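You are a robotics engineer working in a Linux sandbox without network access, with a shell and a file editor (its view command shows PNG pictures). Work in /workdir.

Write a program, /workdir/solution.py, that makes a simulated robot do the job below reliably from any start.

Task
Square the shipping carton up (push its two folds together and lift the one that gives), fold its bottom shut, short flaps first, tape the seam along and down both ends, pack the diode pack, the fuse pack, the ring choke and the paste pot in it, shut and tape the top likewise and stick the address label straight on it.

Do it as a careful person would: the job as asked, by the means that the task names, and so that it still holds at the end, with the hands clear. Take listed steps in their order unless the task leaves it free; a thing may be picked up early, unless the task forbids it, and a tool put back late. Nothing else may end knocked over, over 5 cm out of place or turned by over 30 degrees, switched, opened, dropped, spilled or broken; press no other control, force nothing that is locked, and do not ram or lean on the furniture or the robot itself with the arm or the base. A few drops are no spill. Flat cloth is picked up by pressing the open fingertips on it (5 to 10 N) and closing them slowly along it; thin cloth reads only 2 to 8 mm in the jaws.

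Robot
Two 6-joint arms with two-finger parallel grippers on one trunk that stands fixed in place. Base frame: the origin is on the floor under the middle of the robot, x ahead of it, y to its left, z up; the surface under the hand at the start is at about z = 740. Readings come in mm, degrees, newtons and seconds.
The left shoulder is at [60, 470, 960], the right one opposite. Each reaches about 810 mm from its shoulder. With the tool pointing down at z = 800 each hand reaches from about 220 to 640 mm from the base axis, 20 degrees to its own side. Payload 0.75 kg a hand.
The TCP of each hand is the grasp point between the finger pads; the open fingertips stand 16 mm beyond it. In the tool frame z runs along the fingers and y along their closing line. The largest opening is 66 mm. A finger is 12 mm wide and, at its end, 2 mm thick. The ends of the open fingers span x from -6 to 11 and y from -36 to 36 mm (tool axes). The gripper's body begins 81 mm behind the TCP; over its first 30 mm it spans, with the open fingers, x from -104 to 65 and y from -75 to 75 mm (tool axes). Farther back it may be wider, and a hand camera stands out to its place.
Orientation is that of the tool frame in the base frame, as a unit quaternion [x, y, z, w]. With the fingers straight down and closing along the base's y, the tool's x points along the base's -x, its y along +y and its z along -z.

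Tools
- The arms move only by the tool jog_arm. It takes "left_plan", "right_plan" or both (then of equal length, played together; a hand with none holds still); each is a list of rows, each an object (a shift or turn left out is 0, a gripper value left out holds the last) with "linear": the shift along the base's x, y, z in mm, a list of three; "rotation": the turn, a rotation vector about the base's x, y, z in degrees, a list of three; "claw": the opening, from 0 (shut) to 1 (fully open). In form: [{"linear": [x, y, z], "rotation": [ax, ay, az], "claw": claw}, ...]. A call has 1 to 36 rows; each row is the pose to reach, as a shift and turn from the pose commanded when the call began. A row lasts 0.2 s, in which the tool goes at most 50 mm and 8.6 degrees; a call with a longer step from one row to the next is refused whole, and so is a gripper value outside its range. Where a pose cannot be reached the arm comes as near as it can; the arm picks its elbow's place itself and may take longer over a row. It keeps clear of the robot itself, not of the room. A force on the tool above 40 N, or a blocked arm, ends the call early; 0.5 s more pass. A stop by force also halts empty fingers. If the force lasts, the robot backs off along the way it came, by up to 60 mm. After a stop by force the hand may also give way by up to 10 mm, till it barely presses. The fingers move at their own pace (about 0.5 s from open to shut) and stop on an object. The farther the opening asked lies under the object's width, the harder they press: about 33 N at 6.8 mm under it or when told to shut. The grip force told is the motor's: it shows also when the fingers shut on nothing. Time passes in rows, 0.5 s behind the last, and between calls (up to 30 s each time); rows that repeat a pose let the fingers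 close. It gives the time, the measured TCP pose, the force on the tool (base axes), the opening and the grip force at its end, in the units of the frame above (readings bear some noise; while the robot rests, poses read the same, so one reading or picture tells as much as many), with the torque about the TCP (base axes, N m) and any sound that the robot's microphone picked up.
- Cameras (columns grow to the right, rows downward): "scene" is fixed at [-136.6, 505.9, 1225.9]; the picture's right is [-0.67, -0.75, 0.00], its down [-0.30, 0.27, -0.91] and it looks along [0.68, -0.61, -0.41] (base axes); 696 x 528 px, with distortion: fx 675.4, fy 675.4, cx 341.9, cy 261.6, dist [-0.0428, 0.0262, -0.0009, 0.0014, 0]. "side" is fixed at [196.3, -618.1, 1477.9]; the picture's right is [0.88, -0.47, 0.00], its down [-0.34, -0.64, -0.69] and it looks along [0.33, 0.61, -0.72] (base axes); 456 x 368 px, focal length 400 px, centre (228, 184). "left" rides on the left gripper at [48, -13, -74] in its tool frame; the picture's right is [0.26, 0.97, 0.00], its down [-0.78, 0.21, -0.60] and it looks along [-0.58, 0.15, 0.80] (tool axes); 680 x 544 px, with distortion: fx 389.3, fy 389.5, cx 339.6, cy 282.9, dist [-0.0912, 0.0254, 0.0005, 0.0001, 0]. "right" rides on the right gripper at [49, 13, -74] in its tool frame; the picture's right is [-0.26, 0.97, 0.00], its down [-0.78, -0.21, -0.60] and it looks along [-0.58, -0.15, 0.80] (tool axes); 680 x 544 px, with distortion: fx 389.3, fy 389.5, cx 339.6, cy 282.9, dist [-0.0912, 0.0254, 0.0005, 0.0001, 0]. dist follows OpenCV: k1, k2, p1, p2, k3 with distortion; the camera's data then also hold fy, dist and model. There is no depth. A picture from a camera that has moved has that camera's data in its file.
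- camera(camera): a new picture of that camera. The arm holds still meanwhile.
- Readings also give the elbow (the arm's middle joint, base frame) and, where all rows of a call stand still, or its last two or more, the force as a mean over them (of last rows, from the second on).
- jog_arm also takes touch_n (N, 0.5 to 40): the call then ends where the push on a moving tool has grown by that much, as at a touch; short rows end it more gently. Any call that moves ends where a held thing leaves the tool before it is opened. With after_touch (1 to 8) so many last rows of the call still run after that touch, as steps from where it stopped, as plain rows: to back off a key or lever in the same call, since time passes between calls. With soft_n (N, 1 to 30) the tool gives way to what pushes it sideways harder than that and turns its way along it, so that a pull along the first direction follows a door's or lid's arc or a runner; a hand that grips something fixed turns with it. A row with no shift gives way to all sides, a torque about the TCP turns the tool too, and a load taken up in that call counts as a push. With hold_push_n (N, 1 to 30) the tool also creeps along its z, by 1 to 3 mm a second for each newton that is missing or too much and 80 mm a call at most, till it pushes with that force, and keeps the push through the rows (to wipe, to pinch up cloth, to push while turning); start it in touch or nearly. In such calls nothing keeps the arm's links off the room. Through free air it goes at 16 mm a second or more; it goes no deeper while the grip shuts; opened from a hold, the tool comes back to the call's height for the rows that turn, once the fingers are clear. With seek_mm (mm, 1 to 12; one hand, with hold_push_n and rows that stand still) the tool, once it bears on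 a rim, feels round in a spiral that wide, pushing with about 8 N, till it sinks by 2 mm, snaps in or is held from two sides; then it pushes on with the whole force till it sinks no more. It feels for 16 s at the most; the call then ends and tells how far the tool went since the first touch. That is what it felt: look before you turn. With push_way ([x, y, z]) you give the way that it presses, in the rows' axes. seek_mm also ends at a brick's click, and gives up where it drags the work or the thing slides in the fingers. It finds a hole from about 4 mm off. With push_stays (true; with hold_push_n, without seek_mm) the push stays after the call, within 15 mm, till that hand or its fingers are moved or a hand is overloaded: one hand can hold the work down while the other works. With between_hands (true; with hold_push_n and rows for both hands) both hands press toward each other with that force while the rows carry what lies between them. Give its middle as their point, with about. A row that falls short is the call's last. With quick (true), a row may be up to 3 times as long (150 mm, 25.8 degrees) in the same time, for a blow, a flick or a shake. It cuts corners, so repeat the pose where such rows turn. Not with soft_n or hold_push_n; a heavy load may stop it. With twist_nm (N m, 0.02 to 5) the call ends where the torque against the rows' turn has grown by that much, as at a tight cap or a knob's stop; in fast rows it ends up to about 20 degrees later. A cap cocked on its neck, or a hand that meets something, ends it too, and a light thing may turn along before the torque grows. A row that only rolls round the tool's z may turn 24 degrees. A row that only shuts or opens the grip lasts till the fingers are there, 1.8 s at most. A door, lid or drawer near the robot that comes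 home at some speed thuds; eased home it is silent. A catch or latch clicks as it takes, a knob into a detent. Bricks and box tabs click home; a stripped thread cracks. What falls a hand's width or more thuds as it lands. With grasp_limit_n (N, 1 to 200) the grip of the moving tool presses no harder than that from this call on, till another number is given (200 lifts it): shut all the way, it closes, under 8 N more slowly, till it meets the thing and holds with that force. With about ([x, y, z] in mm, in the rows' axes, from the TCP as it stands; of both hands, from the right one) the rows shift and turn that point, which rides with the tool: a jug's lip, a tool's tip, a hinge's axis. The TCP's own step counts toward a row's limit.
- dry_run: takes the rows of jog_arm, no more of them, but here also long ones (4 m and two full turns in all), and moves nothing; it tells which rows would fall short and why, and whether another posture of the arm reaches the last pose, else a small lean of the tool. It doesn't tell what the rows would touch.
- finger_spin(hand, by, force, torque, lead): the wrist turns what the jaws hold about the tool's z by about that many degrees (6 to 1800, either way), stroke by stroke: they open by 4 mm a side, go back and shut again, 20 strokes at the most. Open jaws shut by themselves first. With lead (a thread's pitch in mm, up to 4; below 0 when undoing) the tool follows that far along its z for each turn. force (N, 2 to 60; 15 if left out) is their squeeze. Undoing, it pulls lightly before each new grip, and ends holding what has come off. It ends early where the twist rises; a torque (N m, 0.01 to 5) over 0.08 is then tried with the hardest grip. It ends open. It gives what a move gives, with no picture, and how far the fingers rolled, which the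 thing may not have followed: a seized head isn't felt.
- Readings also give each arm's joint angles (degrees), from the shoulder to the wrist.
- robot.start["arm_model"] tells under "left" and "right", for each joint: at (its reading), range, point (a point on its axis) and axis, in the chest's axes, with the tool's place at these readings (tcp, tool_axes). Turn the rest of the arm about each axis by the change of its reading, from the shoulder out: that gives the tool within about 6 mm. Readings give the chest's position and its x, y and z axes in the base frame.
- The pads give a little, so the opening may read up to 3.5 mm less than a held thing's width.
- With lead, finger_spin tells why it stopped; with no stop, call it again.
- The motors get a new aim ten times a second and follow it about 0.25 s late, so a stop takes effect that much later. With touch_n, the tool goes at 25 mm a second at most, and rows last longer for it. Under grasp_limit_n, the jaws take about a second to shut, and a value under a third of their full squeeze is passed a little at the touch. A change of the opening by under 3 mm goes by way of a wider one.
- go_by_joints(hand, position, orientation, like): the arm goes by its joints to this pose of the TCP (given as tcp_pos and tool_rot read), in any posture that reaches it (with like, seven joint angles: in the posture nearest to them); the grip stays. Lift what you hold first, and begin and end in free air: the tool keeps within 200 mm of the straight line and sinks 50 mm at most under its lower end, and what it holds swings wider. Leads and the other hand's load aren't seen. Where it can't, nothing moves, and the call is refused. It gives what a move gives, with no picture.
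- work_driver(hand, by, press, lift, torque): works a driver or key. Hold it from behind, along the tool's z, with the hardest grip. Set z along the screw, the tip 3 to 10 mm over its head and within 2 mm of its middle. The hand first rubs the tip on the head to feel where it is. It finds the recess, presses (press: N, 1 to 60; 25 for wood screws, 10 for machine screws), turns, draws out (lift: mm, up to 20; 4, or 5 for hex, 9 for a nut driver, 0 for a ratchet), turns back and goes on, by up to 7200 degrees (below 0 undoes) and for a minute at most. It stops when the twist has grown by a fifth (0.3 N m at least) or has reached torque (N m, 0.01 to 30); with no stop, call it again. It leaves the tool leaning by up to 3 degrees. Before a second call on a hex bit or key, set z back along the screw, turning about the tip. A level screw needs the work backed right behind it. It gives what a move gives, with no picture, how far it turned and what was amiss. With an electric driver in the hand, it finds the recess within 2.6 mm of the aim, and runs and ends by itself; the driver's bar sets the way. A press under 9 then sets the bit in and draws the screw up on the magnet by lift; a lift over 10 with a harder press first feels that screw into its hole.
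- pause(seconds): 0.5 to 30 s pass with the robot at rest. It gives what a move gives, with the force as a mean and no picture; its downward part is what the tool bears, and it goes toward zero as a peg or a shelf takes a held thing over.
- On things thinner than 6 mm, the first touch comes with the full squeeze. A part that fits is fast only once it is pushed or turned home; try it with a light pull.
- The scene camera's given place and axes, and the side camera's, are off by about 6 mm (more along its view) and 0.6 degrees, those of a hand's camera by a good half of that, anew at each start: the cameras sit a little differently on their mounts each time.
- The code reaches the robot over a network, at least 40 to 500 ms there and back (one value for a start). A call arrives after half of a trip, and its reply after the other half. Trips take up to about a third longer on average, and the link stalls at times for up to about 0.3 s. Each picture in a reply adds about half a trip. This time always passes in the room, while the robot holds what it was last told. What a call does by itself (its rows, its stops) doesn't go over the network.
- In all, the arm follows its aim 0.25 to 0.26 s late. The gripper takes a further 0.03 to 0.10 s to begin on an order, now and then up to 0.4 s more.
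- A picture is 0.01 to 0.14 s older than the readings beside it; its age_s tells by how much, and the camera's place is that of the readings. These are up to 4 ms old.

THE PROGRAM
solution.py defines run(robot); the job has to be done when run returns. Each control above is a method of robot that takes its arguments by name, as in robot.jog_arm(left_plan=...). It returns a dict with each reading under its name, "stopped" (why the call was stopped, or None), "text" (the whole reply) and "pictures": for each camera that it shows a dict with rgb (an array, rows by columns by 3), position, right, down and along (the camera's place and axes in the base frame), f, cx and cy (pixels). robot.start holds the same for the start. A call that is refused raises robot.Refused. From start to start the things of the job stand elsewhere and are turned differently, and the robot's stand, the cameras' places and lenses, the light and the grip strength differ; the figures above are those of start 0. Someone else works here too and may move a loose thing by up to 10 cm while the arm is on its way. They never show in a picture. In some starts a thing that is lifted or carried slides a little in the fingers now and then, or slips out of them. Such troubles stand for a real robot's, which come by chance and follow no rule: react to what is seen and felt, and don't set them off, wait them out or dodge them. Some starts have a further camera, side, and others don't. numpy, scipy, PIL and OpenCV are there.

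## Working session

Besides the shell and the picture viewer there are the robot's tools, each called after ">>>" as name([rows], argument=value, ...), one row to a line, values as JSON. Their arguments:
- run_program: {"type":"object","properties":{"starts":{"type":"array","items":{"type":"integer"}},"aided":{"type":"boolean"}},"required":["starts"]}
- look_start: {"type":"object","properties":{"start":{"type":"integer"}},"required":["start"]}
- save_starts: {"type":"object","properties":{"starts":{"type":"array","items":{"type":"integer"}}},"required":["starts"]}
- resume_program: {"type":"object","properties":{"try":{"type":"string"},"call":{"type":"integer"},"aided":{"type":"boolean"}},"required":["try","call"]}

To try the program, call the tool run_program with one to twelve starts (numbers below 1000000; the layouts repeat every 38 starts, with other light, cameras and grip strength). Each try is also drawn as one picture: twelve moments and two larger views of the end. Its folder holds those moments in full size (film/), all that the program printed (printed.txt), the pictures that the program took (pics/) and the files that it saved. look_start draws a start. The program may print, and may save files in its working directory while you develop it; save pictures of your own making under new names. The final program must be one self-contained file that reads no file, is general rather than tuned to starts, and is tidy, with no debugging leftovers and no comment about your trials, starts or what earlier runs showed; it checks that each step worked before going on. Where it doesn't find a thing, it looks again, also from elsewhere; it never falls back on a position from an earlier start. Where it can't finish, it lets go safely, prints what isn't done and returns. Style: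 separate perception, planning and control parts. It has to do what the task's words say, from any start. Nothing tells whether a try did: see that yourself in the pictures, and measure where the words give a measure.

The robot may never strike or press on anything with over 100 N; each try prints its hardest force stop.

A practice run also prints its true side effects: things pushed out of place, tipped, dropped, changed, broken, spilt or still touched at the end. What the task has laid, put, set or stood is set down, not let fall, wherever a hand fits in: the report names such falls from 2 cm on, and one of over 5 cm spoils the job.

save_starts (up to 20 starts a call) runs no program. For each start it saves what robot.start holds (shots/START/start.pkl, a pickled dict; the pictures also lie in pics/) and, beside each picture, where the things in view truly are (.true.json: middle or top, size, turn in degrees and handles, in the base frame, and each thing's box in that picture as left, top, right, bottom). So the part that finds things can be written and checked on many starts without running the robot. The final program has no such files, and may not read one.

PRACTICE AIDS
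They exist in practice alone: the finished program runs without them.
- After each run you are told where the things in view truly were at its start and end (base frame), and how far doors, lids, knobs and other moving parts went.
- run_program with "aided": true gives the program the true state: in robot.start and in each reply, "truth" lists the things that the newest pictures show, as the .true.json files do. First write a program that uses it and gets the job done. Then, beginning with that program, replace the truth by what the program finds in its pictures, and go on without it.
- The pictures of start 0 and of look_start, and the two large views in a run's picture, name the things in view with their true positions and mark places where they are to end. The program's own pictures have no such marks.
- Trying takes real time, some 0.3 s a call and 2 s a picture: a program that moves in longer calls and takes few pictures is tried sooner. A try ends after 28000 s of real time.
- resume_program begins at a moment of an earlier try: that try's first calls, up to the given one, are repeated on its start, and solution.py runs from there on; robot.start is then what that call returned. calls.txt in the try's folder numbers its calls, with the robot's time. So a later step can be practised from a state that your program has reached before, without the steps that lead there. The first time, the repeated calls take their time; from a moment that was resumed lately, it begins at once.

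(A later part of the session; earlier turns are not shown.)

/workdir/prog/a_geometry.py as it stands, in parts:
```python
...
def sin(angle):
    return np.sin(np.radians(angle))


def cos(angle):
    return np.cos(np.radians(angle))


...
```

```bash
cd /workdir; cat tmp/design.py | head -40; python -c "
import pickle,numpy as np
L=pickle.load(open('tmp/layouts.pkl','rb'))
print(type(L), list(L[0].keys()))
for k in ('shipping carton','shipping carton left wall','red tape gun','label feeder','address label','goods tray','diode pack','ring choke'):
    print(k,L[0].get(k))
for s in range(38):
    t=L[s];c=t.get('shipping carton');l=t.get('shipping carton left wall');f=t.get('label feeder');tr=t.get('goods tray')
    if c and l:
        a=np.radians(c['yaw']);d=np.subtract(l['centre'],c['centre'])
        print(s,c['centre'][:2],c['yaw'],round(d[0]*np.cos(a)+d[1]*np.sin(a)),f and (f['centre'][:2],f['yaw']),tr and (tr['centre'][:2],tr['yaw']))
"; cat runs/030_*/out.txt runs/025_*/out.txt | cut -c1-220
```

```text
import sys;sys.path.insert(0,'/workdir/prog')
from a_geometry import *
np.set_printoptions(precision=1,suppress=True,linewidth=170)
rng=np.random.default_rng(1)
M={'left':pose([[.2565,-.776,-.5763],[.9666,.2065,.1522],[.0009,-.596,.803]],(48.5,-12.9,-73.7)),'right':pose([[-.2566,-.7761,-.5761],[.9665,-.2059,-.1531],[.0003,-.5961,.8029]],(48.3,12.6,-74.1))}
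up=unit([147,0,256.]);N=np.array([-.867,0,.498])
P=np.array([[690,100,749]+up*rng.uniform(20,280)-Y*rng.uniform(20,400) for _ in range(30)]+[[rng.uniform(520,620),rng.uniform(100,250),770] for _ in range(4)]+[[rng.uniform(300,400),rng.uniform(120,200),816] for _ in range(3)])
def motion(h,q,p,cam):
    "d(point rigid with camera/tool)/d params"
    pts,ax,_=joint_axes(h,q);T=forward(h,q)@M[h];J=np.zeros((len(p),3,24));o=12*(h=='right')
    for k in range(6): J[:,:,o+k]=np.radians(np.cross(ax[k],p-pts[k]))
    if cam:
        for k in range(3): J[:,:,o+6+k]=np.radians(np.cross(T[:3,k],p-T[:3,3]));J[:,:,o+9+k]=T[:3,k]
    return J
def info(h,q):
    T=forward(h,q)@M[h];c=apply(inverse(T),P);uv=c[:,:2]/c[:,2:]*389+[340,283];n=24+3*len(P);H=np.zeros((n,n))
    vis=(c[:,2]>100)&(uv[:,0]>15)&(uv[:,0]<665)&(uv[:,1]>15)&((uv[:,1]<170)|((np.abs(uv[:,0]-350)<115)&(uv[:,1]<530)))
    vis&=np.r_[((T[:3,3]-P[:30])@N)/np.linalg.norm(T[:3,3]-P[:30],axis=1)>cos(48),[1]*7].astype(bool)
    Jm=motion(h,q,P,True)
    for i in np.flatnonzero(vis):
        D=np.array([[1,0,-c[i,0]/c[i,2]],[0,1,-c[i,1]/c[i,2]]])*389/c[i,2]@T[:3,:3].T/(.4+c[i,2]/1000);J=np.zeros((2,n));J[:,:24]=-D@Jm[i];J[:,24+3*i:27+3*i]=D;H+=J.T@J
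    return H,vis[:30].sum()
C=[]
while len(C)<700:
    h=HANDS[len(C)%2];c=np.array([rng.uniform(230,520),rng.uniform(-420,330),rng.uniform(900,1230)]);t=np.array([740,-100,830])+rng.normal(0,50,3)
    R=axes_from(t-c,rng.normal(size=3))@rot_x(-14);T=pose(R,c)@inverse(M[h]);q=postures(h,T)
    if not(np.isfinite(q).all() and q[2]>62 and q[2]<160 and 20<q[4]<112 and abs(q[3])<120 and abs(q[5])<135 and q[1]>-60): continue
    B=apply(T,[[0,0,16],[-105,0,-120],[62,0,-90],[0,75,-97],[0,-75,-97],[0,0,-200]])
    if B[:,2].min()<905 or B[:,0].max()>575: continue
    H,n=info(h,q)
    if n>=13: C.append((h,q,H))
E=[];W=[]
for h in HANDS:
    k=0
    while k<40:
        p=np.array([rng.uniform(330,600),rng.uniform(-150,250) if h=='left' else rng.uniform(-500,-50),rng.uniform(750,900)]);T=pose(leaning(-90*SIDE[h]+rng.uniform(-60,60),rng.uniform(0,50),rng.uniform(-180,180)),p);cam=k%2
        q=postures(h,backed(T,200*cam))
        if np.isfinite(q).all(): E.append(motion(h,q,p[None],cam)[0]);W.append(np.c_[np.eye(3),np.cross(np.eye(3),p).T]);k+=1
E=np.vstack(E);W=np.vstack(W);E=E-W@np.linalg.lstsq(W,E,rcond=None)[0]
H0=np.diag(np.r_[1/np.tile([.6,.6,.6,3,3,3,.35,.35,.35,3,3,3],2)**2,np.full(3*len(P),1e-6)])
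<class 'dict'> ['shipping carton', 'diode pack', 'shipping carton inside', 'fuse pack', 'ring choke', 'paste pot', 'address label', 'label feeder', 'shipping carton left bottom flap', 'shipping carton front bottom flap', 'shipping carton left wall', 'shipping carton back bottom flap', 'goods tray', 'shipping carton left top flap', 'shipping carton right bottom flap', 'shipping carton back wall']
shipping carton {'name': 'shipping carton', 'centre': [476.0, -103.0, 742.0], 'size': [200.0, 91.0, 4.0], 'yaw': -80.0, 'tilt': 0, 'foot_top_z': [740.0, 743.0], 'box': [105, 147, 122, 185]}
shipping carton left wall {'name': 'shipping carton left wall', 'centre': [471.0, -74.0, 748.0], 'moves': 'turns', 'axis': [-0.99, -0.17, 0.0], 'pivot': [483.0, -143.0, 749.0], 'now': 2.0, 'shut_open': [90.0, 0.0], 'box': [-22, 149, 121, 202]}
red tape gun None
label feeder {'name': 'label feeder', 'centre': [370.0, 213.0, 777.0], 'size': [120.0, 118.0, 75.0], 'yaw': -93.0, 'tilt': 0, 'foot_top_z': [740.0, 815.0], 'box': [265, 80, 433, 246]}
address label {'name': 'address label', 'centre': [344.0, 214.0, 815.0], 'size': [76.0, 114.0, 0.0], 'yaw': -93.0, 'tilt': 0, 'foot_top_z': [814.0, 816.0], 'box': [294, 55, 427, 217]}
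goods tray {'name': 'goods tray', 'centre': [560.0, 200.0, 746.0], 'size': [210.0, 170.0, 12.0], 'yaw': -83.0, 'tilt': 0, 'foot_top_z': [740.0, 752.0], 'box': [206, 230, 392, 352]}
diode pack {'name': 'diode pack', 'centre': [593.0, 246.0, 759.0], 'size': [80.0, 45.0, 28.0], 'yaw': -83.0, 'tilt': 0, 'foot_top_z': [745.0, 773.0], 'box': [296, 308, 362, 350]}
ring choke {'name': 'ring choke', 'centre': [517.0, 240.0, 756.0], 'size': [46.0, 46.0, 22.0], 'yaw': -83.0, 'tilt': 0, 'foot_top_z': [745.0, 767.0], 'box': [318, 260, 356, 299]}
0 [476.0, -103.0] -80.0 -29 ([370.0, 213.0], -93.0) ([560.0, 200.0], -83.0)
1 [465.0, -10.0] -76.0 -31 ([357.0, 206.0], -91.0) ([565.0, 260.0], -83.0)
2 [407.0, -47.0] -84.0 -30 ([366.0, 182.0], -99.0) None
3 [477.0, -161.0] -126.0 -31 None None
4 [447.0, -115.0] -86.0 -30 ([348.0, 170.0], -84.0) ([520.0, 165.0], -90.0)
5 [502.0, -166.0] -112.0 -30 ([418.0, 90.0], -84.0) None
6 [537.0, -134.0] -103.0 -30 ([379.0, 95.0], -79.0) None
7 [467.0, -67.0] -88.0 -31 ([369.0, 219.0], -92.0) ([605.0, 257.0], 100.0)
8 [478.0, -12.0] -83.0 -30 ([382.0, 238.0], -88.0) ([566.0, 296.0], -81.0)
9 [477.0, -53.0] -90.0 -30 ([378.0, 259.0], -92.0) ([572.0, 210.0], -2.0)
11 [450.0, -51.0] -82.0 -30 None None
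12 [466.0, -124.0] -104.0 -30 ([363.0, 133.0], -88.0) None
13 [528.0, -190.0] -93.0 -30 ([375.0, 84.0], -72.0) None
14 [471.0, -92.0] -98.0 -29 ([376.0, 207.0], -83.0) ([564.0, 198.0], -90.0)
16 [497.0, -196.0] -110.0 -30 ([390.0, 50.0], -90.0) None
17 [501.0, -147.0] -95.0 -30 ([400.0, 110.0], -95.0) ([570.0, 165.0], -90.0)
18 [465.0, -71.0] -81.0 -30 ([368.0, 156.0], -90.0) None
19 [492.0, -42.0] -90.0 -30 ([379.0, 155.0], -82.0) None
20 [455.0, -115.0] -90.0 -30 None None
21 [458.0, -82.0] -81.0 -30 ([383.0, 195.0], -76.0) ([589.0, 156.0], 180.0)
22 [459.0, -131.0] -106.0 -30 ([373.0, 98.0], -101.0) None
23 [488.0, -82.0] -78.0 -31 ([423.0, 133.0], -95.0) None
24 [459.0, -164.0] -104.0 -31 ([383.0, 59.0], -67.0) None
25 [455.0, -60.0] -87.0 -30 ([374.0, 149.0], -93.0) None
26 [451.0, -78.0] -68.0 -30 ([388.0, 236.0], -102.0) ([581.0, 251.0], 178.0)
27 [388.0, -102.0] -59.0 -30 ([353.0, 149.0], -76.0) None
28 [430.0, -131.0] -82.0 -30 ([399.0, 98.0], -96.0) None
29 [477.0, -68.0] -77.0 -31 ([383.0, 140.0], -115.0) ([570.0, 165.0], -90.0)
30 [393.0, -150.0] -76.0 -30 ([364.0, 121.0], -114.0) None
31 [397.0, -101.0] -93.0 -30 ([340.0, 200.0], -90.0) None
32 [432.0, -132.0] -101.0 -30 ([386.0, 126.0], -89.0) ([570.0, 115.0], -90.0)
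33 [458.0, -36.0] -75.0 -31 ([384.0, 207.0], -65.0) None
34 [498.0, -49.0] -99.0 -30 ([386.0, 221.0], -61.0) None
35 [383.0, -111.0] -97.0 -29 None None
36 [405.0, -115.0] -90.0 -30 ([340.0, 150.0], -90.0) None
37 [405.0, -115.0] -90.0 -30 ([340.0, 150.0], -90.0) ([520.0, 165.0], -90.0)
136 right [((15, 1, 'carton'), (8, 0)), ((8, 1, 'carton'), (12, 0)), ((3, -1, 'carton'), (16, 180))]
139 settle 0 [array([0.6, 0.3])]
139 in | r e[ 0 -1  0] F[0 1 4] gap46 btf=0.9 lbf=72.8 lw=87.1 rbf=73.0 c[427.0, -164.0, 856.0]y-1.0t90
143 settle 3 [array([1. , 0.2])]
144 spread | r e[ 0  0 -1] F[4 4 8] gap50 btf=1.3 lbf=72.3 lw=87.1 rbf=72.1 c[426.0, -164.0, 856.0]y-1.0t90
144 0.1
145 half | r e[0 2 4] F[ 2  2 15] gap47 btf=2.3 ftf=-1.2 lbf=76.4 lw=87.1 rbf=75.7 c[426.0, -162.0, 856.0]y-1.0t90
145 0.1
146 flat | r e[-1  0 -3] F[4 3 7] gap42 btf=1.4 ftf=-0.6 lbf=94.1 lw=87.2 rbf=94.1 c[425.0, -163.0, 856.0]y-2.0t90
146 0.1
148 30 | l e[1 4 2] F[-9 15  2] gap0 | r e[ 2 -4 -4] F[5 0 8] gap42 bbf=25.0 btf=0.9 ftf=2.7 lbf=94.8 lw=87.2 rbf=94.8 c[426.0, -167.0, 856.0]y-3.0t90
149 60 | l e[1 4 4] F[-9 14  5] gap0 | r e[ 2 -4 -4] F[ 0 -4  6] gap42 bbf=51.7 btf=0.9 ftf=3.2 lbf=94.9 lw=87.2 rbf=94.8 c[426.0, -168.0, 856.0]y-3.0t90
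150 90 | l e[1 3 3] F[-8 12  5] gap0 | r e[ 2 -4 -4] F[7 5 9] gap42 bbf=83.6 btf=0.8 ftf=3.4 lbf=94.9 lw=87.2 rbf=94.9 c[426.0, -168.0, 856.0]y-3.0t90
151 97.5 | l e[1 3 5] F[ 3 -3 10] gap0 | r e[ 2 -4 -4] F[-4 -4  2] gap42 bbf=90.5 btf=0.8 ftf=3.5 lbf=95.0 lw=87.2 rbf=94.9 c[426.0, -168.0, 856.0]y-3.0t90
154 out | l e[1 2 5] F[ 4 -3 10] gap0 | r e[-1  2 -2] F[ 1  2 -4] gap30 bbf=90.4 btf=0.9 ftf=3.3 lbf=90.7 lw=87.2 rbf=92.8 c[426.0, -168.0, 856.0]y-3.0t90
156 settle 1 [array([1.2, 0.2])]
158 30 | l e[1 2 4] F[ 1 -1  8] gap0 | r e[ 2 -1 -2] F[-8 -7  0] gap0 bbf=90.3 btf=14.3 fbf=5.3 lbf=90.0 lw=87.2 rbf=90.0 c[427.0, -147.0, 859.0]y-3.0t92
159 60 | l e[1 4 2] F[0 0 9] gap0 | r e[ 5 -4  5] F[ -7 -10   8] gap0 bbf=90.3 btf=19.2 fbf=25.2 lbf=90.0 lw=87.3 rbf=90.0 c[428.0, -142.0, 856.0]y-3.0t92
160 90 | l e[1 4 2] F[ 1 -1  8] gap0 | r e[ 5  1 12] F[ 4  1 16] gap0 bbf=90.3 btf=19.2 fbf=55.0 lbf=90.0 lw=87.3 rbf=90.0 c[428.0, -142.0, 856.0]y-3.0t92
161 97.5 | l e[0 3 3] F[-1  1 10] gap0 | r e[4 0 9] F[ 4  3 13] gap0 bbf=90.3 btf=16.8 fbf=76.6 ftf=2.4 lbf=90.0 lw=87.3 rbf=90.0 c[428.0, -146.0, 856.0]y-3.0t91
163 held | l e[0 3 3] F[1 1 8] gap0 | r e[4 0 8] F[ 3  1 14] gap0 bbf=90.3 btf=16.3 fbf=79.5 ftf=2.7 lbf=90.0 lw=87.3 rbf=90.0 c[427.0, -146.0, 856.0]y-3.0t91
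164 off | l e[-4  0 -1] F[ 11 -13  -3] gap0 | r e[ 0 -1 -1] F[ 9  6 -2] gap0 bbf=57.9 btf=8.1 fbf=46.1 ftf=1.4 lbf=88.5 lw=87.2 rbf=88.8 c[426.0, -148.0, 856.0]y-3.0t90
165 off | l e[-3  1 -1] F[ 10 -10  -2] gap0 | r e[ 0 -1  1] F[ 1  2 -6] gap0 bbf=53.0 btf=7.8 fbf=46.1 ftf=1.4 lbf=88.5 lw=87.2 rbf=88.7 c[426.0, -149.0, 856.0]y-3.0t90
82 WARN left margin 7 q5 43 jump 2 [ 76.  63.  62. -71.  43. 107.] [ 80.  54.  66. -66.  47. 103.]
83 left [((25, -1, 'carton'), 0, 45), ((23, -1, 'lim'), -15, 45), ((18, -1, 'feeder'), 0, 55), ((18, -1, 'sing'), 15, 45), ((17, -1, 'tray'), -15, 55)]
83 right [((29, 1, 'lim'), 45, 55), ((28, 1, 'lim'), 60, 55), ((25, 1, 'sing'), 45, 45), ((24, 1, 'lim'), 30, 55), ((24, 1, 'lim'), 30, 65)]
83 WARN left margin 18 q5 1 jump 6 [ 80.  52.  65. -68.  47. 102.] [  28.   39.   89. -119.  -48. -103.]
87 settle 1 [array([1.5, 0.5]), array([1.1, 0.2])]
87 over | l e[1 0 1] F[-1  2 -2] gap0 | r e[ 1  0 -1] F[ 5  2 -4] gap56 lw=90.0 c[490.0, -36.0, 742.0]y-84.0t0
89 touch | l e[3 2 2] F[-10   8   4] gap0 | r e[ 3 -4  0] F[-8 -6  4] gap56 lw=87.2 c[493.0, -38.0, 742.0]y-84.0t0
90 squeeze | l e[11 11  2] F[-11  13   7] gap0 | r e[ 13 -18   0] F[ -6 -10   4] gap56 lw=86.0 c[502.0, -38.0, 742.0]y-84.0t0
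91 45 | l e[ 11  15 -11] F[ 4  3 -8] gap0 | r e[  9 -14  -3] F[-3 -4 -2] gap56 lw=86.5 c[415.0, -67.0, 821.0]y-87.0t42
93 90 | l e[18 16 -2] F[3 5 5] gap0 | r e[  9 -13  -2] F[-10  -7   2] gap56 lw=88.4 c[358.0, -89.0, 859.0]y-93.0t87
94 down | l e[18 15 -2] F[1 7 4] gap0 | r e[ 10 -13   2] F[-3 -9  6] gap56 btf=0.6 lw=88.7 c[358.0, -91.0, 856.0]y-92.0t90
95 free | l e[ 1 -1 -2] F[11 -8 -6] gap0 | r e[ 0  0 -2] F[ 9  2 -6] gap56 btf=-0.5 fbf=0.7 lw=87.9 c[351.0, -94.0, 856.0]y-90.0t90
```

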